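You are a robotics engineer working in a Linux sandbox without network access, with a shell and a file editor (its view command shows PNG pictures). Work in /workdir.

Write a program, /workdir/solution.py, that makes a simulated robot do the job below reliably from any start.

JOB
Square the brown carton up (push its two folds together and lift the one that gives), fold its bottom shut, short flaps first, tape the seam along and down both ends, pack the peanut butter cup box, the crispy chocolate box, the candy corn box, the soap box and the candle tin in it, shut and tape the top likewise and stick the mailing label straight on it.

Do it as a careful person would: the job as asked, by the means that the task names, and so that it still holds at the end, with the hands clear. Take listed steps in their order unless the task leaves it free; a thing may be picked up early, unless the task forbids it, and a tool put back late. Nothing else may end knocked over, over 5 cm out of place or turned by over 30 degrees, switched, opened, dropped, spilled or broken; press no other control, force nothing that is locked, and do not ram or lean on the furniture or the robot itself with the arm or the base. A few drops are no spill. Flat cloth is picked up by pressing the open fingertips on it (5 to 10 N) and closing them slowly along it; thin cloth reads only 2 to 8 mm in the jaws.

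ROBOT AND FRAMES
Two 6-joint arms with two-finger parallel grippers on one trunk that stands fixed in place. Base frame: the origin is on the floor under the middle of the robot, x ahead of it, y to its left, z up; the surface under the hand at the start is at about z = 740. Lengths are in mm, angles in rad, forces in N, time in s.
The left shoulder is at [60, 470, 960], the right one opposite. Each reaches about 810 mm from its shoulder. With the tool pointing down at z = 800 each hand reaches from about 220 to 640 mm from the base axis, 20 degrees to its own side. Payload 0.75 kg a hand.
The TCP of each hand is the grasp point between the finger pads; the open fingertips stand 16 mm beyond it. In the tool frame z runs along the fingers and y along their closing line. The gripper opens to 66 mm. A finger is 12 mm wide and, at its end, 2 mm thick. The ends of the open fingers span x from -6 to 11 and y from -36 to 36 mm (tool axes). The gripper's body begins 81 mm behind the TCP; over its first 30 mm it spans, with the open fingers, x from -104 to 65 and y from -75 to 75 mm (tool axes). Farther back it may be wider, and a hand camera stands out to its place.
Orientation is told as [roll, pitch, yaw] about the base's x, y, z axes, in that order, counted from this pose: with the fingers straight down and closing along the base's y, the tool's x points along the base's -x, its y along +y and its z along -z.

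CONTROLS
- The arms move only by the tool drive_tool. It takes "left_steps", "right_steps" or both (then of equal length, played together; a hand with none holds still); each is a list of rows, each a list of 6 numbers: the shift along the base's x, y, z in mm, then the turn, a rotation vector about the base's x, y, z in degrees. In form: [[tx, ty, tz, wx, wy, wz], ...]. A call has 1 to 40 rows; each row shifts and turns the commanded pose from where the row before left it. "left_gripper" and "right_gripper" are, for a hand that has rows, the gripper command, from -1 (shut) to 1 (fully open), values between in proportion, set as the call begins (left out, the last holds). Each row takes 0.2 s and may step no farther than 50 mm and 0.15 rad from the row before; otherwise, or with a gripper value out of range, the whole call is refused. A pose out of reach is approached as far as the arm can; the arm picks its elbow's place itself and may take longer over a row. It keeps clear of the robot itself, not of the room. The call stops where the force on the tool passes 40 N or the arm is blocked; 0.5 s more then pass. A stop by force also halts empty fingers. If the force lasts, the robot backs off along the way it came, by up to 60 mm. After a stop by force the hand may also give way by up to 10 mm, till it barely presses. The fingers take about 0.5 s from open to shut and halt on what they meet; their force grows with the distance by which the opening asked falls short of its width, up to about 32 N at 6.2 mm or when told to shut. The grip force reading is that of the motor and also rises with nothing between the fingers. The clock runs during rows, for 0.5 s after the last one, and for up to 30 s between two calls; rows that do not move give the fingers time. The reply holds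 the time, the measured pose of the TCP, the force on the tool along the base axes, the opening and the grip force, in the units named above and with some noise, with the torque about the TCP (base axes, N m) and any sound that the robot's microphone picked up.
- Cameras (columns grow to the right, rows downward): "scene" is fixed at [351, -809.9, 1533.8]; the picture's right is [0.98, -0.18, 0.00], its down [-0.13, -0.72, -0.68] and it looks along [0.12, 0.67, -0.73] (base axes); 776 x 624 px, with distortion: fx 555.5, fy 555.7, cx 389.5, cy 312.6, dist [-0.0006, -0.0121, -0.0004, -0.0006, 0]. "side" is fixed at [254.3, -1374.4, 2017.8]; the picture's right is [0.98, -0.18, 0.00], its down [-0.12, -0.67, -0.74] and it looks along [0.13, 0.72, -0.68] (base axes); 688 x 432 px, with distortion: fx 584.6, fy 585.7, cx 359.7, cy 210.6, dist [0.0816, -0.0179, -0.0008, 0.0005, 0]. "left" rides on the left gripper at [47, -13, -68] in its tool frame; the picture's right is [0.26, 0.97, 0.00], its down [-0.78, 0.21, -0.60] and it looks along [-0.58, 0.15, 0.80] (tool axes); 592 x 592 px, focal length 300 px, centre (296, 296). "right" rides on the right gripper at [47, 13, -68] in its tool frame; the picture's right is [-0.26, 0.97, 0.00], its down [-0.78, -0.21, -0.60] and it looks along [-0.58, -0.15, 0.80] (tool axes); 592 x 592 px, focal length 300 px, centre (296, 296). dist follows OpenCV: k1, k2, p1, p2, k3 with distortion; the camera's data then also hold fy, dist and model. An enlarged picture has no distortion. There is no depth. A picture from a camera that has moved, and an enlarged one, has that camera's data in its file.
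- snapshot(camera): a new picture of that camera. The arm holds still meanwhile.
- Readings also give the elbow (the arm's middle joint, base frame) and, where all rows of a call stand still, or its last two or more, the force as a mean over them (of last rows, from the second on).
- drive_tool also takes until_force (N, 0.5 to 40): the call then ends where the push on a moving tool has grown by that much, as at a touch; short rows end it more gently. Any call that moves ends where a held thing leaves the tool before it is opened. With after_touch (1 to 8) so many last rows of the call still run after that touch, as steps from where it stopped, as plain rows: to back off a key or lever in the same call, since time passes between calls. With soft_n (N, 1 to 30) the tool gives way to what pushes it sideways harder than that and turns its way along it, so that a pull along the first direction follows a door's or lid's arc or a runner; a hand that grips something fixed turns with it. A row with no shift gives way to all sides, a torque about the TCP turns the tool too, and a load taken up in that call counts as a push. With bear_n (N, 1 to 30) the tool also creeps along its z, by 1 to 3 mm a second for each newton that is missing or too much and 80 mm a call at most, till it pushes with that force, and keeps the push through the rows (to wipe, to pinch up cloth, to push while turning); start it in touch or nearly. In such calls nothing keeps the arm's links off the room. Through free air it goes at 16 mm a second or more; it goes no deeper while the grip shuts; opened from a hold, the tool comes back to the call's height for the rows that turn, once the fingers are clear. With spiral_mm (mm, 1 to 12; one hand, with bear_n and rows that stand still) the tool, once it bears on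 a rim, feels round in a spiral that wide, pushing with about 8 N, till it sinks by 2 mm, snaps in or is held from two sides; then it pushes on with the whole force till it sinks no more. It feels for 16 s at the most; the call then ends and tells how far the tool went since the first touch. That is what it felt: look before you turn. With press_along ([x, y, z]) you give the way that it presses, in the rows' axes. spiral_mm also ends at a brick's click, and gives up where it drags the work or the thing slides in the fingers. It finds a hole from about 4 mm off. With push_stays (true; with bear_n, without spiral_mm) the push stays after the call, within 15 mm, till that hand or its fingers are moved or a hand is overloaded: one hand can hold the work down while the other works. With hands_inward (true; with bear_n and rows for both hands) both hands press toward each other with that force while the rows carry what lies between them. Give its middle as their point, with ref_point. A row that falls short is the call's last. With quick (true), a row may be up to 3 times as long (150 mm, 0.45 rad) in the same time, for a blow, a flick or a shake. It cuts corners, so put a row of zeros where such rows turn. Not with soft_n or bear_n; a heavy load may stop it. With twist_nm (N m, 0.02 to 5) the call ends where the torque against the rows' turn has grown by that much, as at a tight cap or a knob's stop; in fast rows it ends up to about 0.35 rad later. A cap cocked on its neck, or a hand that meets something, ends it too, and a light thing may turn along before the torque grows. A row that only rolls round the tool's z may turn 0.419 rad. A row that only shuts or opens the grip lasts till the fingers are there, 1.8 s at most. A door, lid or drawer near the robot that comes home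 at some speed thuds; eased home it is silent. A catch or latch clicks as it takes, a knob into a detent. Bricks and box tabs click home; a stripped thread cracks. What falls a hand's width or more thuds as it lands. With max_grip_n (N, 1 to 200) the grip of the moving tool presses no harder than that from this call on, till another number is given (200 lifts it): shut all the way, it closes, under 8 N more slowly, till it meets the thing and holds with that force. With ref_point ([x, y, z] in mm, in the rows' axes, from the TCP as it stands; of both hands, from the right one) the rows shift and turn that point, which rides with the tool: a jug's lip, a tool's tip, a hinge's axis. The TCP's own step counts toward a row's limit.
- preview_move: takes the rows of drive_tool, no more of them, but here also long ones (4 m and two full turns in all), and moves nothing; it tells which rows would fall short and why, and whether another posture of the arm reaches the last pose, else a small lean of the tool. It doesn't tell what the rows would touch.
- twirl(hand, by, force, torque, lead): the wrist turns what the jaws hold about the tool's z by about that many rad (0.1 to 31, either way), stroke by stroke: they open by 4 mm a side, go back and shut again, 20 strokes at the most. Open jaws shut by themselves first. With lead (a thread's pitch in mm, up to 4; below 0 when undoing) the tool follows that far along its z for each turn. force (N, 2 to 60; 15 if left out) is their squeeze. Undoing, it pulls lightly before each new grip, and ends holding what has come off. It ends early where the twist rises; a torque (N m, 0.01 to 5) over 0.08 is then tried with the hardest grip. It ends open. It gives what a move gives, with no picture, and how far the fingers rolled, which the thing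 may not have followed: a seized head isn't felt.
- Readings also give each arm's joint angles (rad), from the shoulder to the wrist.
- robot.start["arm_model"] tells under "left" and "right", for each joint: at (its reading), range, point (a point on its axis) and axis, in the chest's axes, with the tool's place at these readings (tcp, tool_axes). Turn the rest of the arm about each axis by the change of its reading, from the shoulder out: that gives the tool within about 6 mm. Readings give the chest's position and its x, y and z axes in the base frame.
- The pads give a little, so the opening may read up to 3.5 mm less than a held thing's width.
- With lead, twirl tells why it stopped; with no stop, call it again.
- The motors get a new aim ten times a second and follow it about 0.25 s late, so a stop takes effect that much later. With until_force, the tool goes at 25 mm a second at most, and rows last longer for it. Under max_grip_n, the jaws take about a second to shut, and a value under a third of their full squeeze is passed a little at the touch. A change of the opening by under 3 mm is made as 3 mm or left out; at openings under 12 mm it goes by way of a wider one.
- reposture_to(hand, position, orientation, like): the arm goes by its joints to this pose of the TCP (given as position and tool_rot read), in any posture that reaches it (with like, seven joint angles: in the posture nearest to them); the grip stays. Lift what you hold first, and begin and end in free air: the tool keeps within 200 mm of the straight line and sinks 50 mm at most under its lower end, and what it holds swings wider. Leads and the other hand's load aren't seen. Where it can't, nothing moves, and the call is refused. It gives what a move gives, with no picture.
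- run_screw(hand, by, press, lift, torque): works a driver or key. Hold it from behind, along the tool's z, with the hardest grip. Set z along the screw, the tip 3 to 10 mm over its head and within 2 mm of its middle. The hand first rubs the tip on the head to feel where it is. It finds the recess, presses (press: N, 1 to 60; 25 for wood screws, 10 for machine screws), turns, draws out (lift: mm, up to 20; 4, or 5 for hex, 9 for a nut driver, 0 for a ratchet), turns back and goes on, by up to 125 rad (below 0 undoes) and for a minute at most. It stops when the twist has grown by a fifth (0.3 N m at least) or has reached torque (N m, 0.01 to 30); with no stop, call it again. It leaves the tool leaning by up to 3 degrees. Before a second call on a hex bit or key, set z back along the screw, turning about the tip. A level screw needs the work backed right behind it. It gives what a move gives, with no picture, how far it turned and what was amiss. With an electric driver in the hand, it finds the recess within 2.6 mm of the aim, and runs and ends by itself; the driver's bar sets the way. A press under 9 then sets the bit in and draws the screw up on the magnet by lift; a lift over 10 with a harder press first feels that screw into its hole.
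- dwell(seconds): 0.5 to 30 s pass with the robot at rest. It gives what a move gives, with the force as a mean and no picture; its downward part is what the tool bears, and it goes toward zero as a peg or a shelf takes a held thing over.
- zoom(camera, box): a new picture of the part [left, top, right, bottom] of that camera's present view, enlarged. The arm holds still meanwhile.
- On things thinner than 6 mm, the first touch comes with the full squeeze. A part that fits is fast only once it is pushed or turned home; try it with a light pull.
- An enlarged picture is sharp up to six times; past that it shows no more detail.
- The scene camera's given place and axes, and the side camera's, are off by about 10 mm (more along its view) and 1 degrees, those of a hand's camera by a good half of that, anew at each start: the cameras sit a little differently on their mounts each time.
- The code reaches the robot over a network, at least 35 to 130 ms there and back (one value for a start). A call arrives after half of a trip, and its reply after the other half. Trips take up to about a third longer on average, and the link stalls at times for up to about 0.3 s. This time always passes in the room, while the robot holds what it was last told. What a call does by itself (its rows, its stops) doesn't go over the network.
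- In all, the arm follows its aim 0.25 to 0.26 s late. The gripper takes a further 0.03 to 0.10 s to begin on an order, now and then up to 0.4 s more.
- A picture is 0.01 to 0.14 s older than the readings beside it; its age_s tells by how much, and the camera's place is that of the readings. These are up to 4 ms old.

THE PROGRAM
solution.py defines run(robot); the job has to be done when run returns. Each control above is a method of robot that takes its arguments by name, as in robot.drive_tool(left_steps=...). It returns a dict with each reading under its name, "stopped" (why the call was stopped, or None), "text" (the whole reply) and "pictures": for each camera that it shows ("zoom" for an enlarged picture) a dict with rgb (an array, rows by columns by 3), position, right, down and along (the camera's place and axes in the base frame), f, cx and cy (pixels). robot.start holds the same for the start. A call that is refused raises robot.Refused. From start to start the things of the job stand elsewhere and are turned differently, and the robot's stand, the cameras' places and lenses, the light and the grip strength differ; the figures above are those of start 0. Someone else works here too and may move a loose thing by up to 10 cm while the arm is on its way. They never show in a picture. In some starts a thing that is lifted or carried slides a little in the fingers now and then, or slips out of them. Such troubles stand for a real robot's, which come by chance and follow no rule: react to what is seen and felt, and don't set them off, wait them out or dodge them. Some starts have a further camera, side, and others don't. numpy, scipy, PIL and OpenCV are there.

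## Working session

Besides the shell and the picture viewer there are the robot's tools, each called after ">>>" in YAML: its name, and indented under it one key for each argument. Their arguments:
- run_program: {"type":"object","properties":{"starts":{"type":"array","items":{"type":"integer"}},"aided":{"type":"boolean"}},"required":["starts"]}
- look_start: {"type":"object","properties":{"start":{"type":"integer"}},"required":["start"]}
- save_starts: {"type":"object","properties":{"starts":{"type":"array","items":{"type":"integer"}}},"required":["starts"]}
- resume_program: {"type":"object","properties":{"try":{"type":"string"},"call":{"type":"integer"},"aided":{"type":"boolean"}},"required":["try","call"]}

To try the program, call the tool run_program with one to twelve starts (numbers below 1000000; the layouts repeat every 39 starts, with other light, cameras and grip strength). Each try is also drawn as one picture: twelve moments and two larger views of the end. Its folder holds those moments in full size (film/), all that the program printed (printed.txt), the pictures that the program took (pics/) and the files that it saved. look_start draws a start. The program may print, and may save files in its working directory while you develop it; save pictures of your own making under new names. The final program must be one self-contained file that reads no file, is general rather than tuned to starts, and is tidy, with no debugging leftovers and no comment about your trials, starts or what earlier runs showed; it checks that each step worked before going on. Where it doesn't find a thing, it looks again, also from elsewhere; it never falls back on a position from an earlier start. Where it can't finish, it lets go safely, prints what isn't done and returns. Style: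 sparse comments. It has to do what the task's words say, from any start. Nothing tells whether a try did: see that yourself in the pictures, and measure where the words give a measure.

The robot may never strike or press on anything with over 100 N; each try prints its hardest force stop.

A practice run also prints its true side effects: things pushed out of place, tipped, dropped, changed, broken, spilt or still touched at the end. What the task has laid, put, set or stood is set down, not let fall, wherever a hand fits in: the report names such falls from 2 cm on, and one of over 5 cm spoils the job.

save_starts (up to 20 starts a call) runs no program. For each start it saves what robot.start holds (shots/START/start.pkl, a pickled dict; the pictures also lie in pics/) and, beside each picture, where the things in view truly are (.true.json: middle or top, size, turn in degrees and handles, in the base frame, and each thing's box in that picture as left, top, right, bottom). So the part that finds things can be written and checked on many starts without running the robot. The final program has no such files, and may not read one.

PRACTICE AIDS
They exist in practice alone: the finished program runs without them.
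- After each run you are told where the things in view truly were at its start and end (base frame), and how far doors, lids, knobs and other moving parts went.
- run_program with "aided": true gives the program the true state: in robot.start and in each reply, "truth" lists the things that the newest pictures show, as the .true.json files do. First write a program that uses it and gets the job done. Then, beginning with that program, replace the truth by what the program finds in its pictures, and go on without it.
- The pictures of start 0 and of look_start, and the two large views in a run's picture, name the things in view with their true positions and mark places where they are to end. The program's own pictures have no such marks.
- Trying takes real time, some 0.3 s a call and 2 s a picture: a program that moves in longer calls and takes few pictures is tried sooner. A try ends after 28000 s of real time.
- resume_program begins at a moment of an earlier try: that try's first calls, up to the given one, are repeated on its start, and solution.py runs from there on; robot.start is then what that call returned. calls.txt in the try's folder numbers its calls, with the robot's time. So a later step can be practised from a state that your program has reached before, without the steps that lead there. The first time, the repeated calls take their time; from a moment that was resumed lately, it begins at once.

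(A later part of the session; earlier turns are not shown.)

>>> run_program:
  starts: [169,170,171,172,173,174,175,176,177,178,179,180]

```text
start 169: the program ran to its end; ended at 1065 s after 517 calls; force stops 0; side effects: none; picture: runs/117_start169/film.png
truly, at the start (base frame, mm): brown carton middle [471.0, 28.0, 742.0], turned -100.0 degrees; peanut butter cup box middle [692.0, 447.0, 760.0], turned 12.0 degrees; brown carton inside top [427.0, 36.0, 829.0], turned -100.0 degrees; crispy chocolate box middle [711.0, 356.0, 759.0], turned 14.0 degrees; candy corn box middle [560.0, 419.0, 761.0], turned 9.0 degrees; soap box middle [584.0, 329.0, 761.0], turned 12.0 degrees; candle tin middle [485.0, 347.0, 764.0], turned -78.0 degrees; mailing label middle [476.0, -486.0, 821.0], turned -82.0 degrees; brown carton back bottom flap middle [351.0, -124.0, 752.0], turned to 0.0 degrees (shut 90.0, open 0.0); brown carton right bottom flap middle [349.0, -159.0, 745.0], turned to -0.0 degrees (shut 90.0, open 0.0); brown carton front bottom flap middle [379.0, 44.0, 742.0], turned to 0.0 degrees (shut 90.0, open 0.0); brown carton left bottom flap middle [388.0, 78.0, 749.0], turned to 0.0 degrees (shut 90.0, open 0.0); brown carton back wall middle [443.0, -139.0, 752.0], turned to 178.0 degrees (shut 90.0, open 0.0); brown carton right wall middle [437.0, -174.0, 745.0], turned to 2.0 degrees (shut 90.0, open 0.0); kettle lid middle [-99.0, 915.0, 1015.0], turned to -0.0 degrees (shut 0.0, open 82.0); brown carton left wall middle [477.0, 63.0, 749.0], turned to 2.0 degrees (shut 90.0, open 0.0)
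truly, at the end (base frame, mm): brown carton middle [434.0, 58.0, 792.0], turned -30.0 degrees; peanut butter cup box middle [349.0, -38.0, 761.0], turned -27.0 degrees; brown carton inside top [391.0, -18.0, 748.0], turned -30.0 degrees; crispy chocolate box middle [380.0, 26.0, 760.0], turned -29.0 degrees; candy corn box middle [373.0, 35.0, 788.0], turned -28.0 degrees; soap box middle [324.0, -18.0, 792.0], turned -28.0 degrees; candle tin middle [383.0, -50.0, 791.0], turned -92.0 degrees; mailing label middle [378.0, -56.0, 845.0], turned 60.0 degrees; brown carton left top flap middle [326.0, 21.0, 839.0], turned to 89.9 degrees (shut 90.0, open 0.0); brown carton back top flap middle [375.0, -59.0, 843.0], turned to 90.2 degrees (shut 90.0, open 0.0); brown carton front top flap middle [413.0, 20.0, 843.0], turned to 90.2 degrees (shut 90.0, open 0.0); brown carton back wall middle [354.0, -96.0, 792.0], turned to 92.2 degrees (shut 90.0, open 0.0); brown carton right top flap middle [462.0, -60.0, 837.0], turned to 93.2 degrees (shut 90.0, open 0.0); brown carton left wall middle [288.0, 41.0, 792.0], turned to 87.8 degrees (shut 90.0, open 0.0); brown carton right wall middle [500.0, -80.0, 792.0], turned to 87.8 degrees (shut 90.0, open 0.0); brown carton left bottom flap middle [326.0, 21.0, 745.0], turned to 89.7 degrees (shut 90.0, open 0.0)
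truly, parts that move: brown carton back bottom flap turns from 90 (shut) to 0 (open) degrees: 0 at the start, 0 to 90.5 on the way, 90 at the end; brown carton right bottom flap turns from 90 (shut) to 0 (open) degrees: -0 at the start, -0.6 to 154.2 on the way, 89.7 at the end; brown carton front bottom flap turns from 90 (shut) to 0 (open) degrees: 0 at the start, 0 to 90.5 on the way, 90 at the end; brown carton left bottom flap turns from 90 (shut) to 0 (open) degrees: 0 at the start, -1.3 to 156.5 on the way, 89.7 at the end; brown carton back wall turns from 90 (shut) to 0 (open) degrees: 178 at the start, 45 to 178 on the way, 92.2 at the end; brown carton right wall turns from 90 (shut) to 0 (open) degrees: 2 at the start, 2 to 135 on the way, 87.8 at the end; kettle lid turns from 0 (shut) to 82 (open) degrees: -0 at the start, -0 to -0 on the way, -0 at the end; brown carton left wall turns from 90 (shut) to 0 (open) degrees: 2 at the start, 2 to 135 on the way, 87.8 at the end
The label is 0.3 degrees off straight.
The job is done.

start 170: the program ran to its end; ended at 998 s after 483 calls; force stops 0; side effects: none; picture: runs/117_start170/film.png
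truly, at the start (base frame, mm): brown carton middle [387.0, 50.0, 742.0], turned -81.0 degrees; peanut butter cup box middle [363.0, 371.0, 760.0], turned 170.0 degrees; brown carton inside top [343.0, 42.0, 828.0], turned -81.0 degrees; crispy chocolate box middle [380.0, 462.0, 759.0], turned 172.0 degrees; candy corn box middle [496.0, 347.0, 761.0], turned 167.0 degrees; soap box middle [508.0, 439.0, 761.0], turned 170.0 degrees; candle tin middle [592.0, 385.0, 764.0], turned 80.0 degrees; mailing label middle [461.0, -484.0, 821.0], turned -95.0 degrees; brown carton front bottom flap middle [295.0, 34.0, 742.0], turned to 0.0 degrees (shut 90.0, open 0.0); brown carton left bottom flap middle [293.0, 69.0, 749.0], turned to 0.0 degrees (shut 90.0, open 0.0); brown carton left wall middle [382.0, 84.0, 749.0], turned to 2.0 degrees (shut 90.0, open 0.0); brown carton back wall middle [415.0, -118.0, 752.0], turned to 178.0 degrees (shut 90.0, open 0.0); brown carton back bottom flap middle [323.0, -133.0, 752.0], turned to 0.0 degrees (shut 90.0, open 0.0); brown carton left top flap middle [470.0, 99.0, 749.0], turned to 0.0 degrees (shut 90.0, open 0.0); brown carton front top flap middle [480.0, 65.0, 742.0], turned to 0.0 degrees (shut 90.0, open 0.0); brown carton right bottom flap middle [332.0, -167.0, 745.0], turned to -0.0 degrees (shut 90.0, open 0.0)
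truly, at the end (base frame, mm): brown carton middle [442.0, 47.0, 792.0], turned -33.0 degrees; peanut butter cup box middle [350.0, -40.0, 761.0], turned 149.0 degrees; brown carton inside top [395.0, -26.0, 748.0], turned -33.0 degrees; crispy chocolate box middle [384.0, 28.0, 760.0], turned 149.0 degrees; candy corn box middle [382.0, 28.0, 788.0], turned 148.0 degrees; soap box middle [323.0, -16.0, 790.0], turned 147.0 degrees; candle tin middle [380.0, -53.0, 793.0], turned 56.0 degrees; mailing label middle [380.0, -62.0, 845.0], turned 57.0 degrees; brown carton back top flap middle [377.0, -66.0, 843.0], turned to 90.2 degrees (shut 90.0, open 0.0); brown carton left top flap middle [332.0, 16.0, 839.0], turned to 89.9 degrees (shut 90.0, open 0.0); brown carton front top flap middle [419.0, 10.0, 843.0], turned to 90.2 degrees (shut 90.0, open 0.0); brown carton back wall middle [353.0, -103.0, 792.0], turned to 92.2 degrees (shut 90.0, open 0.0); brown carton right top flap middle [463.0, -72.0, 836.0], turned to 94.5 degrees (shut 90.0, open 0.0); brown carton left wall middle [295.0, 38.0, 792.0], turned to 87.8 degrees (shut 90.0, open 0.0); brown carton right wall middle [500.0, -94.0, 792.0], turned to 87.8 degrees (shut 90.0, open 0.0); brown carton left bottom flap middle [332.0, 16.0, 745.0], turned to 89.7 degrees (shut 90.0, open 0.0)
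truly, parts that move: brown carton front bottom flap turns from 90 (shut) to 0 (open) degrees: 0 at the start, 0 to 90.5 on the way, 90 at the end; brown carton left bottom flap turns from 90 (shut) to 0 (open) degrees: 0 at the start, -0.8 to 155.1 on the way, 89.7 at the end; brown carton left wall turns from 90 (shut) to 0 (open) degrees: 2 at the start, 2 to 135 on the way, 87.8 at the end; brown carton back wall turns from 90 (shut) to 0 (open) degrees: 178 at the start, 45 to 178 on the way, 92.2 at the end; brown carton back bottom flap turns from 90 (shut) to 0 (open) degrees: 0 at the start, 0 to 90.5 on the way, 90 at the end; brown carton left top flap turns from 90 (shut) to 0 (open) degrees: 0 at the start, -0.5 to 103.8 on the way, 89.9 at the end; brown carton front top flap turns from 90 (shut) to 0 (open) degrees: 0 at the start, 0 to 90.3 on the way, 90.2 at the end; brown carton right bottom flap turns from 90 (shut) to 0 (open) degrees: -0 at the start, -0 to 156.2 on the way, 90.7 at the end
The label is 0.3 degrees off straight.
The job is done.

start 171: the program ran to its end; ended at 1069 s after 499 calls; force stops 0; side effects: none; picture: runs/117_start171/film.png
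truly, at the start (base frame, mm): brown carton middle [402.0, 103.0, 742.0], turned -76.0 degrees; peanut butter cup box middle [567.0, 371.0, 760.0], turned -87.0 degrees; brown carton inside top [358.0, 92.0, 828.0], turned -76.0 degrees; crispy chocolate box middle [474.0, 366.0, 759.0], turned -85.0 degrees; candy corn box middle [559.0, 506.0, 761.0], turned -90.0 degrees; soap box middle [467.0, 496.0, 761.0], turned -87.0 degrees; candle tin middle [500.0, 591.0, 764.0], turned -177.0 degrees; mailing label middle [474.0, -415.0, 821.0], turned -82.0 degrees; brown carton front bottom flap middle [311.0, 81.0, 742.0], turned to 0.0 degrees (shut 90.0, open 0.0); brown carton left bottom flap middle [306.0, 116.0, 749.0], turned to 0.0 degrees (shut 90.0, open 0.0); brown carton back bottom flap middle [350.0, -84.0, 752.0], turned to 0.0 degrees (shut 90.0, open 0.0); brown carton left wall middle [394.0, 137.0, 749.0], turned to 2.0 degrees (shut 90.0, open 0.0); brown carton right bottom flap middle [362.0, -117.0, 745.0], turned to -0.0 degrees (shut 90.0, open 0.0); brown carton back wall middle [441.0, -62.0, 752.0], turned to 178.0 degrees (shut 90.0, open 0.0); brown carton right wall middle [450.0, -97.0, 745.0], turned to 2.0 degrees (shut 90.0, open 0.0); brown carton left top flap middle [481.0, 158.0, 749.0], turned to 0.0 degrees (shut 90.0, open 0.0)
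truly, at the end (base frame, mm): brown carton middle [436.0, 52.0, 792.0], turned -32.0 degrees; peanut butter cup box middle [346.0, -33.0, 761.0], turned -31.0 degrees; brown carton inside top [390.0, -22.0, 748.0], turned -32.0 degrees; crispy chocolate box middle [382.0, 30.0, 760.0], turned -32.0 degrees; candy corn box middle [375.0, 33.0, 788.0], turned -31.0 degrees; soap box middle [318.0, -15.0, 790.0], turned -34.0 degrees; candle tin middle [378.0, -50.0, 793.0], turned 137.0 degrees; mailing label middle [374.0, -58.0, 845.0], turned 58.0 degrees; brown carton back top flap middle [373.0, -62.0, 843.0], turned to 90.2 degrees (shut 90.0, open 0.0); brown carton left top flap middle [327.0, 19.0, 839.0], turned to 89.9 degrees (shut 90.0, open 0.0); brown carton front top flap middle [413.0, 16.0, 843.0], turned to 90.2 degrees (shut 90.0, open 0.0); brown carton back wall middle [350.0, -99.0, 792.0], turned to 92.2 degrees (shut 90.0, open 0.0); brown carton right top flap middle [459.0, -66.0, 835.0], turned to 95.0 degrees (shut 90.0, open 0.0); brown carton left wall middle [289.0, 40.0, 792.0], turned to 87.8 degrees (shut 90.0, open 0.0); brown carton right wall middle [497.0, -87.0, 792.0], turned to 87.8 degrees (shut 90.0, open 0.0); black tape gun middle [458.0, -276.0, 775.0], turned 7.0 degrees
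truly, parts that move: brown carton front bottom flap turns from 90 (shut) to 0 (open) degrees: 0 at the start, 0 to 90.5 on the way, 90 at the end; brown carton left bottom flap turns from 90 (shut) to 0 (open) degrees: 0 at the start, -0.8 to 155.6 on the way, 89.7 at the end; brown carton back bottom flap turns from 90 (shut) to 0 (open) degrees: 0 at the start, 0 to 90.5 on the way, 90 at the end; brown carton left wall turns from 90 (shut) to 0 (open) degrees: 2 at the start, 2 to 135 on the way, 87.8 at the end; brown carton right bottom flap turns from 90 (shut) to 0 (open) degrees: -0 at the start, -0.5 to 156.5 on the way, 90.8 at the end; brown carton back wall turns from 90 (shut) to 0 (open) degrees: 178 at the start, 45 to 178 on the way, 92.2 at the end; brown carton right wall turns from 90 (shut) to 0 (open) degrees: 2 at the start, 2 to 135 on the way, 87.8 at the end; brown carton left top flap turns from 90 (shut) to 0 (open) degrees: 0 at the start, -1 to 102.7 on the way, 89.9 at the end
The label is 0.7 degrees off straight.
The job is done.

start 172: the program ran to its end; ended at 1074 s after 496 calls; force stops 0; side effects: none; picture: runs/117_start172/film.png
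truly, at the start (base frame, mm): brown carton middle [439.0, 75.0, 742.0], turned -90.0 degrees; peanut butter cup box middle [611.0, 437.0, 760.0], turned -7.0 degrees; brown carton inside top [394.0, 75.0, 828.0], turned -90.0 degrees; crispy chocolate box middle [601.0, 345.0, 759.0], turned -5.0 degrees; candy corn box middle [477.0, 452.0, 761.0], turned -10.0 degrees; soap box middle [472.0, 359.0, 761.0], turned -7.0 degrees; candle tin middle [384.0, 408.0, 764.0], turned -97.0 degrees; mailing label middle [464.0, -469.0, 821.0], turned -90.0 degrees; brown carton back bottom flap middle [345.0, -95.0, 752.0], turned to 0.0 degrees (shut 90.0, open 0.0); brown carton front bottom flap middle [345.0, 75.0, 742.0], turned to 0.0 degrees (shut 90.0, open 0.0); brown carton back wall middle [439.0, -95.0, 752.0], turned to 178.0 degrees (shut 90.0, open 0.0); brown carton left bottom flap middle [349.0, 110.0, 749.0], turned to 0.0 degrees (shut 90.0, open 0.0); brown carton left wall middle [439.0, 110.0, 749.0], turned to 2.0 degrees (shut 90.0, open 0.0); brown carton back top flap middle [533.0, -95.0, 752.0], turned to 0.0 degrees (shut 90.0, open 0.0); brown carton front top flap middle [533.0, 75.0, 742.0], turned to 0.0 degrees (shut 90.0, open 0.0); brown carton left top flap middle [529.0, 110.0, 749.0], turned to 0.0 degrees (shut 90.0, open 0.0)
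truly, at the end (base frame, mm): brown carton middle [436.0, 55.0, 792.0], turned -31.0 degrees; peanut butter cup box middle [346.0, -35.0, 761.0], turned -29.0 degrees; brown carton inside top [391.0, -19.0, 748.0], turned -31.0 degrees; crispy chocolate box middle [389.0, 29.0, 760.0], turned -32.0 degrees; candy corn box middle [383.0, 29.0, 788.0], turned -32.0 degrees; soap box middle [324.0, -14.0, 792.0], turned -32.0 degrees; candle tin middle [383.0, -51.0, 790.0], turned -115.0 degrees; mailing label middle [376.0, -55.0, 845.0], turned 58.0 degrees; brown carton left top flap middle [327.0, 21.0, 839.0], turned to 89.9 degrees (shut 90.0, open 0.0); brown carton back top flap middle [374.0, -60.0, 843.0], turned to 90.2 degrees (shut 90.0, open 0.0); brown carton front top flap middle [413.0, 18.0, 843.0], turned to 90.2 degrees (shut 90.0, open 0.0); brown carton back wall middle [351.0, -97.0, 792.0], turned to 92.2 degrees (shut 90.0, open 0.0); brown carton right top flap middle [460.0, -63.0, 836.0], turned to 94.7 degrees (shut 90.0, open 0.0); brown carton left wall middle [289.0, 42.0, 792.0], turned to 87.8 degrees (shut 90.0, open 0.0); brown carton right wall middle [498.0, -84.0, 792.0], turned to 87.8 degrees (shut 90.0, open 0.0); brown carton left bottom flap middle [327.0, 21.0, 745.0], turned to 89.7 degrees (shut 90.0, open 0.0)
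truly, parts that move: brown carton back bottom flap turns from 90 (shut) to 0 (open) degrees: 0 at the start, 0 to 90.5 on the way, 90 at the end; brown carton front bottom flap turns from 90 (shut) to 0 (open) degrees: 0 at the start, 0 to 90.5 on the way, 90 at the end; brown carton back wall turns from 90 (shut) to 0 (open) degrees: 178 at the start, 45 to 178 on the way, 92.2 at the end; brown carton left bottom flap turns from 90 (shut) to 0 (open) degrees: 0 at the start, -0.1 to 155.8 on the way, 89.7 at the end; brown carton left wall turns from 90 (shut) to 0 (open) degrees: 2 at the start, 2 to 135 on the way, 87.8 at the end; brown carton back top flap turns from 90 (shut) to 0 (open) degrees: 0 at the start, -1.1 to 90.3 on the way, 90.2 at the end; brown carton front top flap turns from 90 (shut) to 0 (open) degrees: 0 at the start, 0 to 90.3 on the way, 90.2 at the end; brown carton left top flap turns from 90 (shut) to 0 (open) degrees: 0 at the start, -0.4 to 102.1 on the way, 89.9 at the end
Trying to pack the peanut butter cup box: stopped in row 5 (left hand): the held thing left the tool; the commanded pose is now the measured one
The label is 0.3 degrees off straight.
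The job is done.

start 173: the program ran to its end; ended at 1061 s after 522 calls; force stops 0; side effects: none; picture: runs/117_start173/film.png
truly, at the start (base frame, mm): brown carton middle [389.0, 75.0, 742.0], turned -90.0 degrees; peanut butter cup box middle [673.0, 384.0, 760.0], turned -30.0 degrees; brown carton inside top [344.0, 75.0, 828.0], turned -90.0 degrees; crispy chocolate box middle [626.0, 304.0, 759.0], turned -28.0 degrees; candy corn box middle [556.0, 452.0, 761.0], turned -33.0 degrees; soap box middle [514.0, 369.0, 761.0], turned -30.0 degrees; candle tin middle [452.0, 449.0, 764.0], turned -120.0 degrees; mailing label middle [414.0, -469.0, 821.0], turned -90.0 degrees; brown carton back wall middle [389.0, -95.0, 752.0], turned to 178.0 degrees (shut 90.0, open 0.0); brown carton back bottom flap middle [295.0, -95.0, 752.0], turned to 0.0 degrees (shut 90.0, open 0.0); brown carton right wall middle [389.0, -130.0, 745.0], turned to 2.0 degrees (shut 90.0, open 0.0); brown carton right bottom flap middle [299.0, -130.0, 745.0], turned to -0.0 degrees (shut 90.0, open 0.0); brown carton back top flap middle [483.0, -95.0, 752.0], turned to 0.0 degrees (shut 90.0, open 0.0); brown carton front bottom flap middle [295.0, 75.0, 742.0], turned to 0.0 degrees (shut 90.0, open 0.0); brown carton left wall middle [389.0, 110.0, 749.0], turned to 2.0 degrees (shut 90.0, open 0.0); brown carton left bottom flap middle [299.0, 110.0, 749.0], turned to 0.0 degrees (shut 90.0, open 0.0)
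truly, at the end (base frame, mm): brown carton middle [427.0, 71.0, 792.0], turned -29.0 degrees; peanut butter cup box middle [346.0, -26.0, 760.0], turned -27.0 degrees; brown carton inside top [384.0, -5.0, 748.0], turned -29.0 degrees; crispy chocolate box middle [371.0, 48.0, 760.0], turned -28.0 degrees; candy corn box middle [371.0, 48.0, 788.0], turned -29.0 degrees; soap box middle [316.0, -1.0, 792.0], turned -30.0 degrees; candle tin middle [377.0, -36.0, 791.0], turned -146.0 degrees; mailing label middle [372.0, -41.0, 845.0], turned 60.0 degrees; brown carton left top flap middle [319.0, 33.0, 839.0], turned to 89.9 degrees (shut 90.0, open 0.0); brown carton back top flap middle [369.0, -46.0, 843.0], turned to 90.2 degrees (shut 90.0, open 0.0); brown carton front top flap middle [406.0, 33.0, 843.0], turned to 90.1 degrees (shut 90.0, open 0.0); brown carton back wall middle [347.0, -84.0, 792.0], turned to 92.2 degrees (shut 90.0, open 0.0); brown carton right top flap middle [455.0, -46.0, 837.0], turned to 93.2 degrees (shut 90.0, open 0.0); brown carton left wall middle [281.0, 53.0, 792.0], turned to 87.8 degrees (shut 90.0, open 0.0); brown carton right wall middle [493.0, -66.0, 792.0], turned to 87.8 degrees (shut 90.0, open 0.0); black tape gun middle [411.0, -329.0, 775.0], turned 0.0 degrees
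truly, parts that move: brown carton back wall turns from 90 (shut) to 0 (open) degrees: 178 at the start, 45 to 178 on the way, 92.2 at the end; brown carton back bottom flap turns from 90 (shut) to 0 (open) degrees: 0 at the start, 0 to 90.4 on the way, 90 at the end; brown carton right wall turns from 90 (shut) to 0 (open) degrees: 2 at the start, 2 to 135 on the way, 87.8 at the end; brown carton right bottom flap turns from 90 (shut) to 0 (open) degrees: -0 at the start, -0.1 to 152.6 on the way, 89.7 at the end; brown carton back top flap turns from 90 (shut) to 0 (open) degrees: 0 at the start, -0.5 to 90.3 on the way, 90.2 at the end; brown carton front bottom flap turns from 90 (shut) to 0 (open) degrees: 0 at the start, 0 to 90.4 on the way, 90 at the end; brown carton left wall turns from 90 (shut) to 0 (open) degrees: 2 at the start, 2 to 135 on the way, 87.8 at the end; brown carton left bottom flap turns from 90 (shut) to 0 (open) degrees: 0 at the start, -0.3 to 152.7 on the way, 89.7 at the end
The label is 0.3 degrees off straight.
The job is done.

start 174: the program ran to its end; ended at 1131 s after 557 calls; force stops 0; side effects: none; picture: runs/117_start174/film.png
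truly, at the start (base frame, mm): brown carton middle [407.0, 74.0, 742.0], turned -82.0 degrees; peanut butter cup box middle [523.0, 291.0, 760.0], turned 177.0 degrees; brown carton inside top [363.0, 67.0, 828.0], turned -82.0 degrees; crispy chocolate box middle [528.0, 384.0, 759.0], turned 179.0 degrees; candy corn box middle [658.0, 284.0, 761.0], turned 174.0 degrees; soap box middle [658.0, 377.0, 761.0], turned 177.0 degrees; candle tin middle [749.0, 335.0, 764.0], turned 87.0 degrees; mailing label middle [466.0, -459.0, 821.0], turned -85.0 degrees; brown carton back bottom flap middle [338.0, -108.0, 752.0], turned to 0.0 degrees (shut 90.0, open 0.0); brown carton back wall middle [431.0, -95.0, 752.0], turned to 178.0 degrees (shut 90.0, open 0.0); brown carton front bottom flap middle [314.0, 61.0, 742.0], turned to 0.0 degrees (shut 90.0, open 0.0); brown carton left bottom flap middle [313.0, 96.0, 749.0], turned to 0.0 degrees (shut 90.0, open 0.0); brown carton left wall middle [402.0, 108.0, 749.0], turned to 2.0 degrees (shut 90.0, open 0.0); brown carton back top flap middle [524.0, -81.0, 752.0], turned to 0.0 degrees (shut 90.0, open 0.0); brown carton front top flap middle [500.0, 87.0, 742.0], turned to 0.0 degrees (shut 90.0, open 0.0); brown carton left top flap middle [492.0, 121.0, 749.0], turned to 0.0 degrees (shut 90.0, open 0.0)
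truly, at the end (base frame, mm): brown carton middle [438.0, 52.0, 792.0], turned -32.0 degrees; peanut butter cup box middle [346.0, -48.0, 761.0], turned 151.0 degrees; brown carton inside top [392.0, -22.0, 748.0], turned -32.0 degrees; crispy chocolate box middle [379.0, 26.0, 760.0], turned 149.0 degrees; candy corn box middle [375.0, 29.0, 788.0], turned 152.0 degrees; soap box middle [324.0, -20.0, 792.0], turned 150.0 degrees; candle tin middle [386.0, -57.0, 790.0], turned 43.0 degrees; mailing label middle [375.0, -57.0, 845.0], turned 58.0 degrees; brown carton back top flap middle [374.0, -63.0, 843.0], turned to 90.2 degrees (shut 90.0, open 0.0); brown carton left top flap middle [329.0, 19.0, 839.0], turned to 89.9 degrees (shut 90.0, open 0.0); brown carton front top flap middle [415.0, 15.0, 843.0], turned to 90.2 degrees (shut 90.0, open 0.0); brown carton back wall middle [352.0, -99.0, 792.0], turned to 92.2 degrees (shut 90.0, open 0.0); brown carton right top flap middle [461.0, -67.0, 835.0], turned to 95.1 degrees (shut 90.0, open 0.0); brown carton left wall middle [291.0, 40.0, 792.0], turned to 87.8 degrees (shut 90.0, open 0.0); brown carton right wall middle [498.0, -88.0, 792.0], turned to 87.8 degrees (shut 90.0, open 0.0); brown carton left bottom flap middle [329.0, 19.0, 745.0], turned to 89.7 degrees (shut 90.0, open 0.0)
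truly, parts that move: brown carton back bottom flap turns from 90 (shut) to 0 (open) degrees: 0 at the start, 0 to 90.5 on the way, 90 at the end; brown carton back wall turns from 90 (shut) to 0 (open) degrees: 178 at the start, 45 to 178 on the way, 92.2 at the end; brown carton front bottom flap turns from 90 (shut) to 0 (open) degrees: 0 at the start, 0 to 90.5 on the way, 90 at the end; brown carton left bottom flap turns from 90 (shut) to 0 (open) degrees: 0 at the start, -0.9 to 156.7 on the way, 89.7 at the end; brown carton left wall turns from 90 (shut) to 0 (open) degrees: 2 at the start, 2 to 135 on the way, 87.8 at the end; brown carton back top flap turns from 90 (shut) to 0 (open) degrees: 0 at the start, -0.5 to 90.4 on the way, 90.2 at the end; brown carton front top flap turns from 90 (shut) to 0 (open) degrees: 0 at the start, -0.8 to 90.3 on the way, 90.2 at the end; brown carton left top flap turns from 90 (shut) to 0 (open) degrees: 0 at the start, -0.6 to 101.8 on the way, 89.9 at the end
Trying to pack the crispy chocolate box: stopped in row 5 (left hand): the held thing left the tool; the commanded pose is now the measured one
The label is 0.3 degrees off straight.
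The job is done.

start 175: the program ran to its end; ended at 1099 s after 533 calls; force stops 0; side effects: none; picture: runs/117_start175/film.png
truly, at the start (base frame, mm): brown carton middle [339.0, 111.0, 742.0], turned -97.0 degrees; peanut butter cup box middle [479.0, 332.0, 760.0], turned -173.0 degrees; brown carton inside top [294.0, 117.0, 828.0], turned -97.0 degrees; crispy chocolate box middle [468.0, 424.0, 759.0], turned -171.0 degrees; candy corn box middle [613.0, 348.0, 761.0], turned -176.0 degrees; soap box middle [597.0, 440.0, 761.0], turned -173.0 degrees; candle tin middle [694.0, 413.0, 764.0], turned 97.0 degrees; mailing label middle [454.0, -432.0, 821.0], turned -81.0 degrees; brown carton back wall middle [317.0, -57.0, 752.0], turned to 178.0 degrees (shut 90.0, open 0.0); brown carton back bottom flap middle [224.0, -45.0, 752.0], turned to 0.0 degrees (shut 90.0, open 0.0); brown carton front bottom flap middle [245.0, 123.0, 742.0], turned to 0.0 degrees (shut 90.0, open 0.0); brown carton left wall middle [343.0, 146.0, 749.0], turned to 2.0 degrees (shut 90.0, open 0.0); brown carton left bottom flap middle [254.0, 158.0, 749.0], turned to 0.0 degrees (shut 90.0, open 0.0); brown carton back top flap middle [410.0, -69.0, 752.0], turned to 0.0 degrees (shut 90.0, open 0.0); brown carton front top flap middle [432.0, 100.0, 742.0], turned to 0.0 degrees (shut 90.0, open 0.0); brown carton left top flap middle [432.0, 135.0, 749.0], turned to 0.0 degrees (shut 90.0, open 0.0)
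truly, at the end (base frame, mm): brown carton middle [428.0, 60.0, 792.0], turned -30.0 degrees; peanut butter cup box middle [342.0, -35.0, 761.0], turned 152.0 degrees; brown carton inside top [385.0, -15.0, 748.0], turned -30.0 degrees; crispy chocolate box middle [375.0, 33.0, 760.0], turned 150.0 degrees; candy corn box middle [367.0, 40.0, 788.0], turned 152.0 degrees; soap box middle [318.0, -15.0, 792.0], turned 151.0 degrees; candle tin middle [377.0, -47.0, 791.0], turned 47.0 degrees; mailing label middle [369.0, -53.0, 845.0], turned 60.0 degrees; brown carton back top flap middle [369.0, -57.0, 843.0], turned to 90.2 degrees (shut 90.0, open 0.0); brown carton left top flap middle [320.0, 23.0, 839.0], turned to 89.9 degrees (shut 90.0, open 0.0); brown carton front top flap middle [407.0, 22.0, 843.0], turned to 90.2 degrees (shut 90.0, open 0.0); brown carton back wall middle [348.0, -94.0, 792.0], turned to 92.2 degrees (shut 90.0, open 0.0); brown carton right top flap middle [455.0, -57.0, 837.0], turned to 92.8 degrees (shut 90.0, open 0.0); brown carton left wall middle [282.0, 43.0, 792.0], turned to 87.8 degrees (shut 90.0, open 0.0); black tape gun middle [428.0, -296.0, 775.0], turned 9.0 degrees; brown carton right wall middle [494.0, -78.0, 792.0], turned to 87.8 degrees (shut 90.0, open 0.0)
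truly, parts that move: brown carton back wall turns from 90 (shut) to 0 (open) degrees: 178 at the start, 45 to 178 on the way, 92.2 at the end; brown carton back bottom flap turns from 90 (shut) to 0 (open) degrees: 0 at the start, 0 to 90.6 on the way, 90 at the end; brown carton front bottom flap turns from 90 (shut) to 0 (open) degrees: 0 at the start, 0 to 90.5 on the way, 90 at the end; brown carton left wall turns from 90 (shut) to 0 (open) degrees: 2 at the start, 2 to 135 on the way, 87.8 at the end; brown carton left bottom flap turns from 90 (shut) to 0 (open) degrees: 0 at the start, -0.6 to 155.9 on the way, 89.7 at the end; brown carton back top flap turns from 90 (shut) to 0 (open) degrees: 0 at the start, -1.5 to 90.3 on the way, 90.2 at the end; brown carton front top flap turns from 90 (shut) to 0 (open) degrees: 0 at the start, 0 to 90.3 on the way, 90.2 at the end; brown carton left top flap turns from 90 (shut) to 0 (open) degrees: 0 at the start, -0.6 to 101.3 on the way, 89.9 at the end
The label is 0.3 degrees off straight.
The job is done.

start 176: the program ran to its end; ended at 1075 s after 514 calls; force stops 0; side effects: none; picture: runs/117_start176/film.png
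truly, at the start (base frame, mm): brown carton middle [473.0, 14.0, 742.0], turned -93.0 degrees; peanut butter cup box middle [462.0, 267.0, 760.0], turned -91.0 degrees; brown carton inside top [429.0, 16.0, 828.0], turned -93.0 degrees; crispy chocolate box middle [369.0, 269.0, 759.0], turned -89.0 degrees; candy corn box middle [464.0, 402.0, 761.0], turned -94.0 degrees; soap box middle [371.0, 399.0, 761.0], turned -91.0 degrees; candle tin middle [411.0, 491.0, 764.0], turned 179.0 degrees; mailing label middle [452.0, -552.0, 821.0], turned -95.0 degrees; brown carton front bottom flap middle [380.0, 19.0, 742.0], turned to 0.0 degrees (shut 90.0, open 0.0); brown carton back bottom flap middle [370.0, -150.0, 752.0], turned to 0.0 degrees (shut 90.0, open 0.0); brown carton left bottom flap middle [385.0, 54.0, 749.0], turned to 0.0 degrees (shut 90.0, open 0.0); brown carton back wall middle [463.0, -156.0, 752.0], turned to 178.0 degrees (shut 90.0, open 0.0); brown carton left wall middle [475.0, 49.0, 749.0], turned to 2.0 degrees (shut 90.0, open 0.0); brown carton front top flap middle [567.0, 8.0, 742.0], turned to 0.0 degrees (shut 90.0, open 0.0); brown carton back top flap middle [557.0, -161.0, 752.0], turned to 0.0 degrees (shut 90.0, open 0.0); brown carton left top flap middle [565.0, 44.0, 749.0], turned to 0.0 degrees (shut 90.0, open 0.0)
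truly, at the end (base frame, mm): brown carton middle [436.0, 64.0, 792.0], turned -30.0 degrees; peanut butter cup box middle [353.0, -33.0, 761.0], turned -28.0 degrees; brown carton inside top [393.0, -11.0, 748.0], turned -30.0 degrees; crispy chocolate box middle [380.0, 40.0, 760.0], turned -30.0 degrees; candy corn box middle [377.0, 44.0, 788.0], turned -30.0 degrees; soap box middle [324.0, -6.0, 792.0], turned -30.0 degrees; candle tin middle [384.0, -42.0, 791.0], turned 147.0 degrees; mailing label middle [378.0, -49.0, 845.0], turned 60.0 degrees; brown carton back top flap middle [376.0, -52.0, 843.0], turned to 90.2 degrees (shut 90.0, open 0.0); brown carton left top flap middle [328.0, 28.0, 839.0], turned to 89.9 degrees (shut 90.0, open 0.0); brown carton front top flap middle [415.0, 27.0, 843.0], turned to 90.1 degrees (shut 90.0, open 0.0); brown carton back wall middle [355.0, -89.0, 792.0], turned to 92.2 degrees (shut 90.0, open 0.0); brown carton right top flap middle [463.0, -54.0, 838.0], turned to 91.9 degrees (shut 90.0, open 0.0); brown carton left wall middle [290.0, 48.0, 792.0], turned to 87.8 degrees (shut 90.0, open 0.0); brown carton right wall middle [501.0, -74.0, 792.0], turned to 87.8 degrees (shut 90.0, open 0.0); brown carton left bottom flap middle [328.0, 28.0, 745.0], turned to 89.7 degrees (shut 90.0, open 0.0)
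truly, parts that move: brown carton front bottom flap turns from 90 (shut) to 0 (open) degrees: 0 at the start, 0 to 90.4 on the way, 90 at the end; brown carton back bottom flap turns from 90 (shut) to 0 (open) degrees: 0 at the start, 0 to 90.4 on the way, 90 at the end; brown carton left bottom flap turns from 90 (shut) to 0 (open) degrees: 0 at the start, 0 to 154.6 on the way, 89.7 at the end; brown carton back wall turns from 90 (shut) to 0 (open) degrees: 178 at the start, 45 to 178 on the way, 92.2 at the end; brown carton left wall turns from 90 (shut) to 0 (open) degrees: 2 at the start, 2 to 135 on the way, 87.8 at the end; brown carton front top flap turns from 90 (shut) to 0 (open) degrees: 0 at the start, -0.3 to 90.3 on the way, 90.1 at the end; brown carton back top flap turns from 90 (shut) to 0 (open) degrees: 0 at the start, -1.6 to 90.3 on the way, 90.2 at the end; brown carton left top flap turns from 90 (shut) to 0 (open) degrees: 0 at the start, 0 to 102.5 on the way, 89.9 at the end
The label is 0.3 degrees off straight.
The job is done.

start 177: the program ran to its end; ended at 1042 s after 514 calls; force stops 0; side effects: none; picture: runs/117_start177/film.png
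truly, at the start (base frame, mm): brown carton middle [352.0, 141.0, 742.0], turned -66.0 degrees; peanut butter cup box middle [461.0, 383.0, 760.0], turned -165.0 degrees; brown carton inside top [311.0, 124.0, 828.0], turned -66.0 degrees; crispy chocolate box middle [436.0, 473.0, 759.0], turned -163.0 degrees; candy corn box middle [591.0, 419.0, 761.0], turned -168.0 degrees; soap box middle [562.0, 507.0, 761.0], turned -165.0 degrees; candle tin middle [662.0, 495.0, 764.0], turned 105.0 degrees; mailing label middle [407.0, -433.0, 821.0], turned -98.0 degrees; brown carton front bottom flap middle [266.0, 104.0, 742.0], turned to 0.0 degrees (shut 90.0, open 0.0); brown carton left bottom flap middle [256.0, 138.0, 749.0], turned to 0.0 degrees (shut 90.0, open 0.0); brown carton back bottom flap middle [334.0, -52.0, 752.0], turned to 0.0 degrees (shut 90.0, open 0.0); brown carton left wall middle [338.0, 174.0, 749.0], turned to 2.0 degrees (shut 90.0, open 0.0); brown carton back wall middle [420.0, -14.0, 752.0], turned to 178.0 degrees (shut 90.0, open 0.0); brown carton front top flap middle [438.0, 179.0, 742.0], turned to 0.0 degrees (shut 90.0, open 0.0); brown carton left top flap middle [420.0, 210.0, 749.0], turned to 0.0 degrees (shut 90.0, open 0.0); treat board middle [541.0, 452.0, 743.0], turned 105.0 degrees
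truly, at the end (base frame, mm): brown carton middle [423.0, 64.0, 792.0], turned -30.0 degrees; peanut butter cup box middle [338.0, -36.0, 761.0], turned 152.0 degrees; brown carton inside top [380.0, -11.0, 748.0], turned -30.0 degrees; crispy chocolate box middle [364.0, 39.0, 760.0], turned 150.0 degrees; candy corn box middle [367.0, 41.0, 788.0], turned 150.0 degrees; soap box middle [310.0, -8.0, 792.0], turned 150.0 degrees; candle tin middle [373.0, -43.0, 791.0], turned 71.0 degrees; mailing label middle [369.0, -51.0, 845.0], turned 60.0 degrees; brown carton back top flap middle [363.0, -52.0, 843.0], turned to 90.1 degrees (shut 90.0, open 0.0); brown carton left top flap middle [315.0, 28.0, 839.0], turned to 89.8 degrees (shut 90.0, open 0.0); brown carton front top flap middle [401.0, 27.0, 843.0], turned to 90.1 degrees (shut 90.0, open 0.0); brown carton back wall middle [341.0, -89.0, 792.0], turned to 92.1 degrees (shut 90.0, open 0.0); brown carton right top flap middle [450.0, -53.0, 837.0], turned to 93.5 degrees (shut 90.0, open 0.0); brown carton left wall middle [277.0, 49.0, 792.0], turned to 87.9 degrees (shut 90.0, open 0.0); black tape gun middle [422.0, -293.0, 775.0], turned -8.0 degrees; brown carton right wall middle [488.0, -74.0, 792.0], turned to 87.9 degrees (shut 90.0, open 0.0)
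truly, parts that move: brown carton front bottom flap turns from 90 (shut) to 0 (open) degrees: 0 at the start, 0 to 90.5 on the way, 90 at the end; brown carton left bottom flap turns from 90 (shut) to 0 (open) degrees: 0 at the start, 0 to 156.7 on the way, 89.7 at the end; brown carton back bottom flap turns from 90 (shut) to 0 (open) degrees: 0 at the start, 0 to 90.5 on the way, 90 at the end; brown carton left wall turns from 90 (shut) to 0 (open) degrees: 2 at the start, 2 to 135 on the way, 87.9 at the end; brown carton back wall turns from 90 (shut) to 0 (open) degrees: 178 at the start, 45 to 178 on the way, 92.1 at the end; brown carton front top flap turns from 90 (shut) to 0 (open) degrees: 0 at the start, -0.1 to 90.3 on the way, 90.1 at the end; brown carton left top flap turns from 90 (shut) to 0 (open) degrees: 0 at the start, -0.5 to 102.7 on the way, 89.8 at the end; brown carton back top flap turns from 90 (shut) to 0 (open) degrees: 0 at the start, 0 to 90.4 on the way, 90.1 at the end
The label is 0.0 degrees off straight.
The job is done.

start 178: the program ran to its end; ended at 1060 s after 514 calls; force stops 0; side effects: none; picture: runs/117_start178/film.png
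truly, at the start (base frame, mm): brown carton middle [436.0, 106.0, 742.0], turned -120.0 degrees; peanut butter cup box middle [509.0, 563.0, 760.0], turned 17.0 degrees; brown carton inside top [398.0, 128.0, 828.0], turned -120.0 degrees; crispy chocolate box middle [536.0, 473.0, 759.0], turned 19.0 degrees; candy corn box middle [380.0, 524.0, 761.0], turned 14.0 degrees; soap box middle [411.0, 436.0, 761.0], turned 17.0 degrees; candle tin middle [311.0, 446.0, 764.0], turned -73.0 degrees; mailing label middle [433.0, -428.0, 821.0], turned -89.0 degrees; label feeder middle [459.0, -428.0, 783.0], turned -89.0 degrees; tool board middle [427.0, -354.0, 743.0], turned -89.0 degrees; black tape gun middle [425.0, -286.0, 775.0], turned 1.0 degrees; treat board middle [431.0, 492.0, 743.0], turned -73.0 degrees; brown carton left bottom flap middle [376.0, 181.0, 749.0], turned to 0.0 degrees (shut 90.0, open 0.0); brown carton front bottom flap middle [355.0, 153.0, 742.0], turned to 0.0 degrees (shut 90.0, open 0.0)
truly, at the end (base frame, mm): brown carton middle [420.0, 60.0, 792.0], turned -31.0 degrees; peanut butter cup box middle [327.0, -28.0, 761.0], turned -29.0 degrees; brown carton inside top [376.0, -15.0, 748.0], turned -31.0 degrees; crispy chocolate box middle [365.0, 33.0, 760.0], turned -30.0 degrees; candy corn box middle [359.0, 39.0, 788.0], turned -30.0 degrees; soap box middle [301.0, -14.0, 790.0], turned -32.0 degrees; candle tin middle [359.0, -43.0, 793.0], turned -101.0 degrees; mailing label middle [362.0, -51.0, 845.0], turned 59.0 degrees; brown carton back top flap middle [359.0, -55.0, 843.0], turned to 90.2 degrees (shut 90.0, open 0.0); brown carton left top flap middle [312.0, 25.0, 839.0], turned to 89.9 degrees (shut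 90.0, open 0.0); brown carton front top flap middle [398.0, 23.0, 843.0], turned to 90.2 degrees (shut 90.0, open 0.0); brown carton back wall middle [337.0, -92.0, 792.0], turned to 92.2 degrees (shut 90.0, open 0.0); brown carton right top flap middle [445.0, -58.0, 838.0], turned to 91.7 degrees (shut 90.0, open 0.0); brown carton left wall middle [274.0, 46.0, 792.0], turned to 87.8 degrees (shut 90.0, open 0.0); black tape gun middle [427.0, -290.0, 775.0], turned 1.0 degrees; brown carton right wall middle [483.0, -79.0, 792.0], turned to 87.8 degrees (shut 90.0, open 0.0)
truly, parts that move: brown carton left bottom flap turns from 90 (shut) to 0 (open) degrees: 0 at the start, -1.3 to 155.7 on the way, 89.7 at the end; brown carton front bottom flap turns from 90 (shut) to 0 (open) degrees: 0 at the start, 0 to 90.5 on the way, 90 at the end; brown carton left wall turns from 90 (shut) to 0 (open) degrees: 2 at the start, 2 to 135 on the way, 87.8 at the end; brown carton left top flap turns from 90 (shut) to 0 (open) degrees: 0 at the start, -0.8 to 102.9 on the way, 89.9 at the end; brown carton back top flap turns from 90 (shut) to 0 (open) degrees: 0 at the start, -0.9 to 90.3 on the way, 90.2 at the end; brown carton right top flap turns from 90 (shut) to 0 (open) degrees: -0 at the start, -0.7 to 152.1 on the way, 91.7 at the end; brown carton front top flap turns from 90 (shut) to 0 (open) degrees: 0 at the start, 0 to 90.3 on the way, 90.2 at the end; brown carton back wall turns from 90 (shut) to 0 (open) degrees: 178 at the start, 45 to 178 on the way, 92.2 at the end
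The label is 0.3 degrees off straight.
The job is done.

start 179: the program ran to its end; ended at 1052 s after 521 calls; force stops 0; side effects: none; picture: runs/117_start179/film.png
truly, at the start (base frame, mm): brown carton middle [465.0, 46.0, 742.0], turned -92.0 degrees; peanut butter cup box middle [537.0, 327.0, 760.0], turned -92.0 degrees; brown carton inside top [420.0, 47.0, 829.0], turned -92.0 degrees; crispy chocolate box middle [445.0, 331.0, 759.0], turned -90.0 degrees; candy corn box middle [542.0, 462.0, 761.0], turned -95.0 degrees; soap box middle [449.0, 461.0, 761.0], turned -92.0 degrees; candle tin middle [491.0, 552.0, 764.0], turned 178.0 degrees; mailing label middle [465.0, -461.0, 821.0], turned -88.0 degrees; brown carton front bottom flap middle [371.0, 49.0, 742.0], turned to 0.0 degrees (shut 90.0, open 0.0); brown carton left bottom flap middle [376.0, 84.0, 749.0], turned to 0.0 degrees (shut 90.0, open 0.0); brown carton back bottom flap middle [365.0, -121.0, 752.0], turned to 0.0 degrees (shut 90.0, open 0.0); brown carton left wall middle [466.0, 81.0, 749.0], turned to 2.0 degrees (shut 90.0, open 0.0); brown carton back wall middle [459.0, -124.0, 752.0], turned to 178.0 degrees (shut 90.0, open 0.0); brown carton right bottom flap middle [368.0, -156.0, 745.0], turned to -0.0 degrees (shut 90.0, open 0.0); brown carton right wall middle [458.0, -160.0, 745.0], turned to 2.0 degrees (shut 90.0, open 0.0); brown carton left top flap middle [556.0, 78.0, 749.0], turned to 0.0 degrees (shut 90.0, open 0.0)
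truly, at the end (base frame, mm): brown carton middle [437.0, 59.0, 792.0], turned -31.0 degrees; peanut butter cup box middle [346.0, -28.0, 761.0], turned -32.0 degrees; brown carton inside top [392.0, -15.0, 748.0], turned -31.0 degrees; crispy chocolate box middle [380.0, 35.0, 760.0], turned -31.0 degrees; candy corn box middle [380.0, 39.0, 788.0], turned -31.0 degrees; soap box middle [320.0, -10.0, 790.0], turned -32.0 degrees; candle tin middle [381.0, -44.0, 793.0], turned 136.0 degrees; mailing label middle [378.0, -52.0, 845.0], turned 59.0 degrees; brown carton back top flap middle [375.0, -55.0, 843.0], turned to 90.1 degrees (shut 90.0, open 0.0); brown carton left top flap middle [329.0, 26.0, 839.0], turned to 89.9 degrees (shut 90.0, open 0.0); brown carton front top flap middle [415.0, 23.0, 843.0], turned to 90.1 degrees (shut 90.0, open 0.0); brown carton back wall middle [353.0, -92.0, 792.0], turned to 92.2 degrees (shut 90.0, open 0.0); brown carton right top flap middle [462.0, -58.0, 837.0], turned to 92.4 degrees (shut 90.0, open 0.0); brown carton left wall middle [291.0, 47.0, 792.0], turned to 87.8 degrees (shut 90.0, open 0.0); brown carton right wall middle [499.0, -80.0, 792.0], turned to 87.8 degrees (shut 90.0, open 0.0); brown carton left bottom flap middle [329.0, 26.0, 745.0], turned to 89.7 degrees (shut 90.0, open 0.0)
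truly, parts that move: brown carton front bottom flap turns from 90 (shut) to 0 (open) degrees: 0 at the start, 0 to 90.4 on the way, 90 at the end; brown carton left bottom flap turns from 90 (shut) to 0 (open) degrees: 0 at the start, -0.6 to 153.2 on the way, 89.7 at the end; brown carton back bottom flap turns from 90 (shut) to 0 (open) degrees: 0 at the start, 0 to 90.4 on the way, 90 at the end; brown carton left wall turns from 90 (shut) to 0 (open) degrees: 2 at the start, 2 to 135 on the way, 87.8 at the end; brown carton back wall turns from 90 (shut) to 0 (open) degrees: 178 at the start, 45 to 178 on the way, 92.2 at the end; brown carton right bottom flap turns from 90 (shut) to 0 (open) degrees: -0 at the start, -0 to 156.3 on the way, 90.6 at the end; brown carton right wall turns from 90 (shut) to 0 (open) degrees: 2 at the start, 2 to 135 on the way, 87.8 at the end; brown carton left top flap turns from 90 (shut) to 0 (open) degrees: 0 at the start, -0.4 to 99.9 on the way, 89.9 at the end
The label is 0.7 degrees off straight.
The job is done.

start 180: the program ran to its end; ended at 1024 s after 507 calls; force stops 0; side effects: none; picture: runs/117_start180/film.png
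truly, at the start (base frame, mm): brown carton middle [439.0, 75.0, 742.0], turned -90.0 degrees; peanut butter cup box middle [592.0, 317.0, 760.0], turned -72.0 degrees; brown carton inside top [394.0, 75.0, 828.0], turned -90.0 degrees; crispy chocolate box middle [504.0, 288.0, 759.0], turned -70.0 degrees; candy corn box middle [550.0, 445.0, 761.0], turned -75.0 degrees; soap box middle [463.0, 412.0, 761.0], turned -72.0 degrees; candle tin middle [471.0, 512.0, 764.0], turned -162.0 degrees; mailing label middle [464.0, -469.0, 821.0], turned -90.0 degrees; brown carton back bottom flap middle [345.0, -95.0, 752.0], turned to 0.0 degrees (shut 90.0, open 0.0); brown carton back wall middle [439.0, -95.0, 752.0], turned to 178.0 degrees (shut 90.0, open 0.0); brown carton front bottom flap middle [345.0, 75.0, 742.0], turned to 0.0 degrees (shut 90.0, open 0.0); brown carton right bottom flap middle [349.0, -130.0, 745.0], turned to -0.0 degrees (shut 90.0, open 0.0); brown carton left bottom flap middle [349.0, 110.0, 749.0], turned to 0.0 degrees (shut 90.0, open 0.0); brown carton right wall middle [439.0, -130.0, 745.0], turned to 2.0 degrees (shut 90.0, open 0.0); brown carton left wall middle [439.0, 110.0, 749.0], turned to 2.0 degrees (shut 90.0, open 0.0); treat board middle [520.0, 393.0, 743.0], turned -162.0 degrees
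truly, at the end (base frame, mm): brown carton middle [437.0, 56.0, 792.0], turned -31.0 degrees; peanut butter cup box middle [348.0, -33.0, 761.0], turned -30.0 degrees; brown carton inside top [392.0, -18.0, 748.0], turned -31.0 degrees; crispy chocolate box middle [379.0, 37.0, 760.0], turned -31.0 degrees; candy corn box middle [378.0, 36.0, 788.0], turned -30.0 degrees; soap box middle [317.0, -12.0, 790.0], turned -31.0 degrees; candle tin middle [379.0, -46.0, 793.0], turned 160.0 degrees; mailing label middle [379.0, -57.0, 845.0], turned 59.0 degrees; brown carton left top flap middle [328.0, 22.0, 839.0], turned to 89.9 degrees (shut 90.0, open 0.0); brown carton back top flap middle [375.0, -59.0, 843.0], turned to 90.2 degrees (shut 90.0, open 0.0); brown carton front top flap middle [415.0, 19.0, 843.0], turned to 90.1 degrees (shut 90.0, open 0.0); brown carton back wall middle [353.0, -96.0, 792.0], turned to 92.2 degrees (shut 90.0, open 0.0); brown carton right top flap middle [462.0, -62.0, 836.0], turned to 94.4 degrees (shut 90.0, open 0.0); brown carton left wall middle [291.0, 43.0, 792.0], turned to 87.8 degrees (shut 90.0, open 0.0); brown carton right wall middle [500.0, -83.0, 792.0], turned to 87.8 degrees (shut 90.0, open 0.0); brown carton left bottom flap middle [328.0, 22.0, 745.0], turned to 89.7 degrees (shut 90.0, open 0.0)
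truly, parts that move: brown carton back bottom flap turns from 90 (shut) to 0 (open) degrees: 0 at the start, 0 to 90.5 on the way, 90 at the end; brown carton back wall turns from 90 (shut) to 0 (open) degrees: 178 at the start, 45 to 178 on the way, 92.2 at the end; brown carton front bottom flap turns from 90 (shut) to 0 (open) degrees: 0 at the start, 0 to 90.5 on the way, 90 at the end; brown carton right bottom flap turns from 90 (shut) to 0 (open) degrees: -0 at the start, -0.6 to 156.5 on the way, 90.7 at the end; brown carton left bottom flap turns from 90 (shut) to 0 (open) degrees: 0 at the start, -0.6 to 155.9 on the way, 89.7 at the end; brown carton right wall turns from 90 (shut) to 0 (open) degrees: 2 at the start, 2 to 135 on the way, 87.8 at the end; brown carton left wall turns from 90 (shut) to 0 (open) degrees: 2 at the start, 2 to 135 on the way, 87.8 at the end; brown carton back top flap turns from 90 (shut) to 0 (open) degrees: 0 at the start, -1.2 to 90.3 on the way, 90.2 at the end
The label is 0.9 degrees off straight.
The job is done.
```

```bash
cd /workdir && ls runs/117_start169 runs/117_start169/film; ls runs/117_start169/pics | tail -20; python3 -c "
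from PIL import Image; print(Image.open('runs/117_start169/film.png').size)"; cat mont.py
```

```text
runs/117_start169:
calls.txt
film
film.png
pics
printed.txt
solution.py

runs/117_start169/film:
00_0s.png
01_72s.png
02_94s.png
03_149s.png
04_187s.png
05_269s.png
06_334s.png
07_471s.png
08_584s.png
09_805s.png
10_943s.png
11_1065s.png
523_right.json
523_right.png
525_left.json
525_left.png
526_right.json
526_right.png
528_right.json
528_right.png
539_left.json
539_left.png
540_right.json
540_right.png
555_left.json
555_left.png
556_right.json
556_right.png
567_left.json
567_left.png
568_right.json
568_right.png
(1280, 1000)
import sys,cv2,numpy as np,glob,os
# usage: mont.py out cols width files...
out,cols,w=sys.argv[1],int(sys.argv[2]),int(sys.argv[3])
ims=[]
for f in sys.argv[4:]:
    rot=False
    if f.endswith('@'): rot=True;f=f[:-1]
    im=cv2.imread(f)
    if rot: im=im[::-1,::-1].copy()
    im=cv2.resize(im,(w,int(im.shape[0]*w/im.shape[1])),interpolation=cv2.INTER_AREA)
    cv2.putText(im,os.path.basename(f)[:-4],(3,14),0,0.5,(0,255,0),1)
    ims.append(im)
h=max(i.shape[0] for i in ims)
ims=[np.pad(i,((0,h-i.shape[0]),(0,0),(0,0))) for i in ims]
while len(ims)%cols: ims.append(ims[0]*0)
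cv2.imwrite(out,np.vstack([np.hstack(ims[i:i+cols]) for i in range(0,len(ims),cols)]))
```

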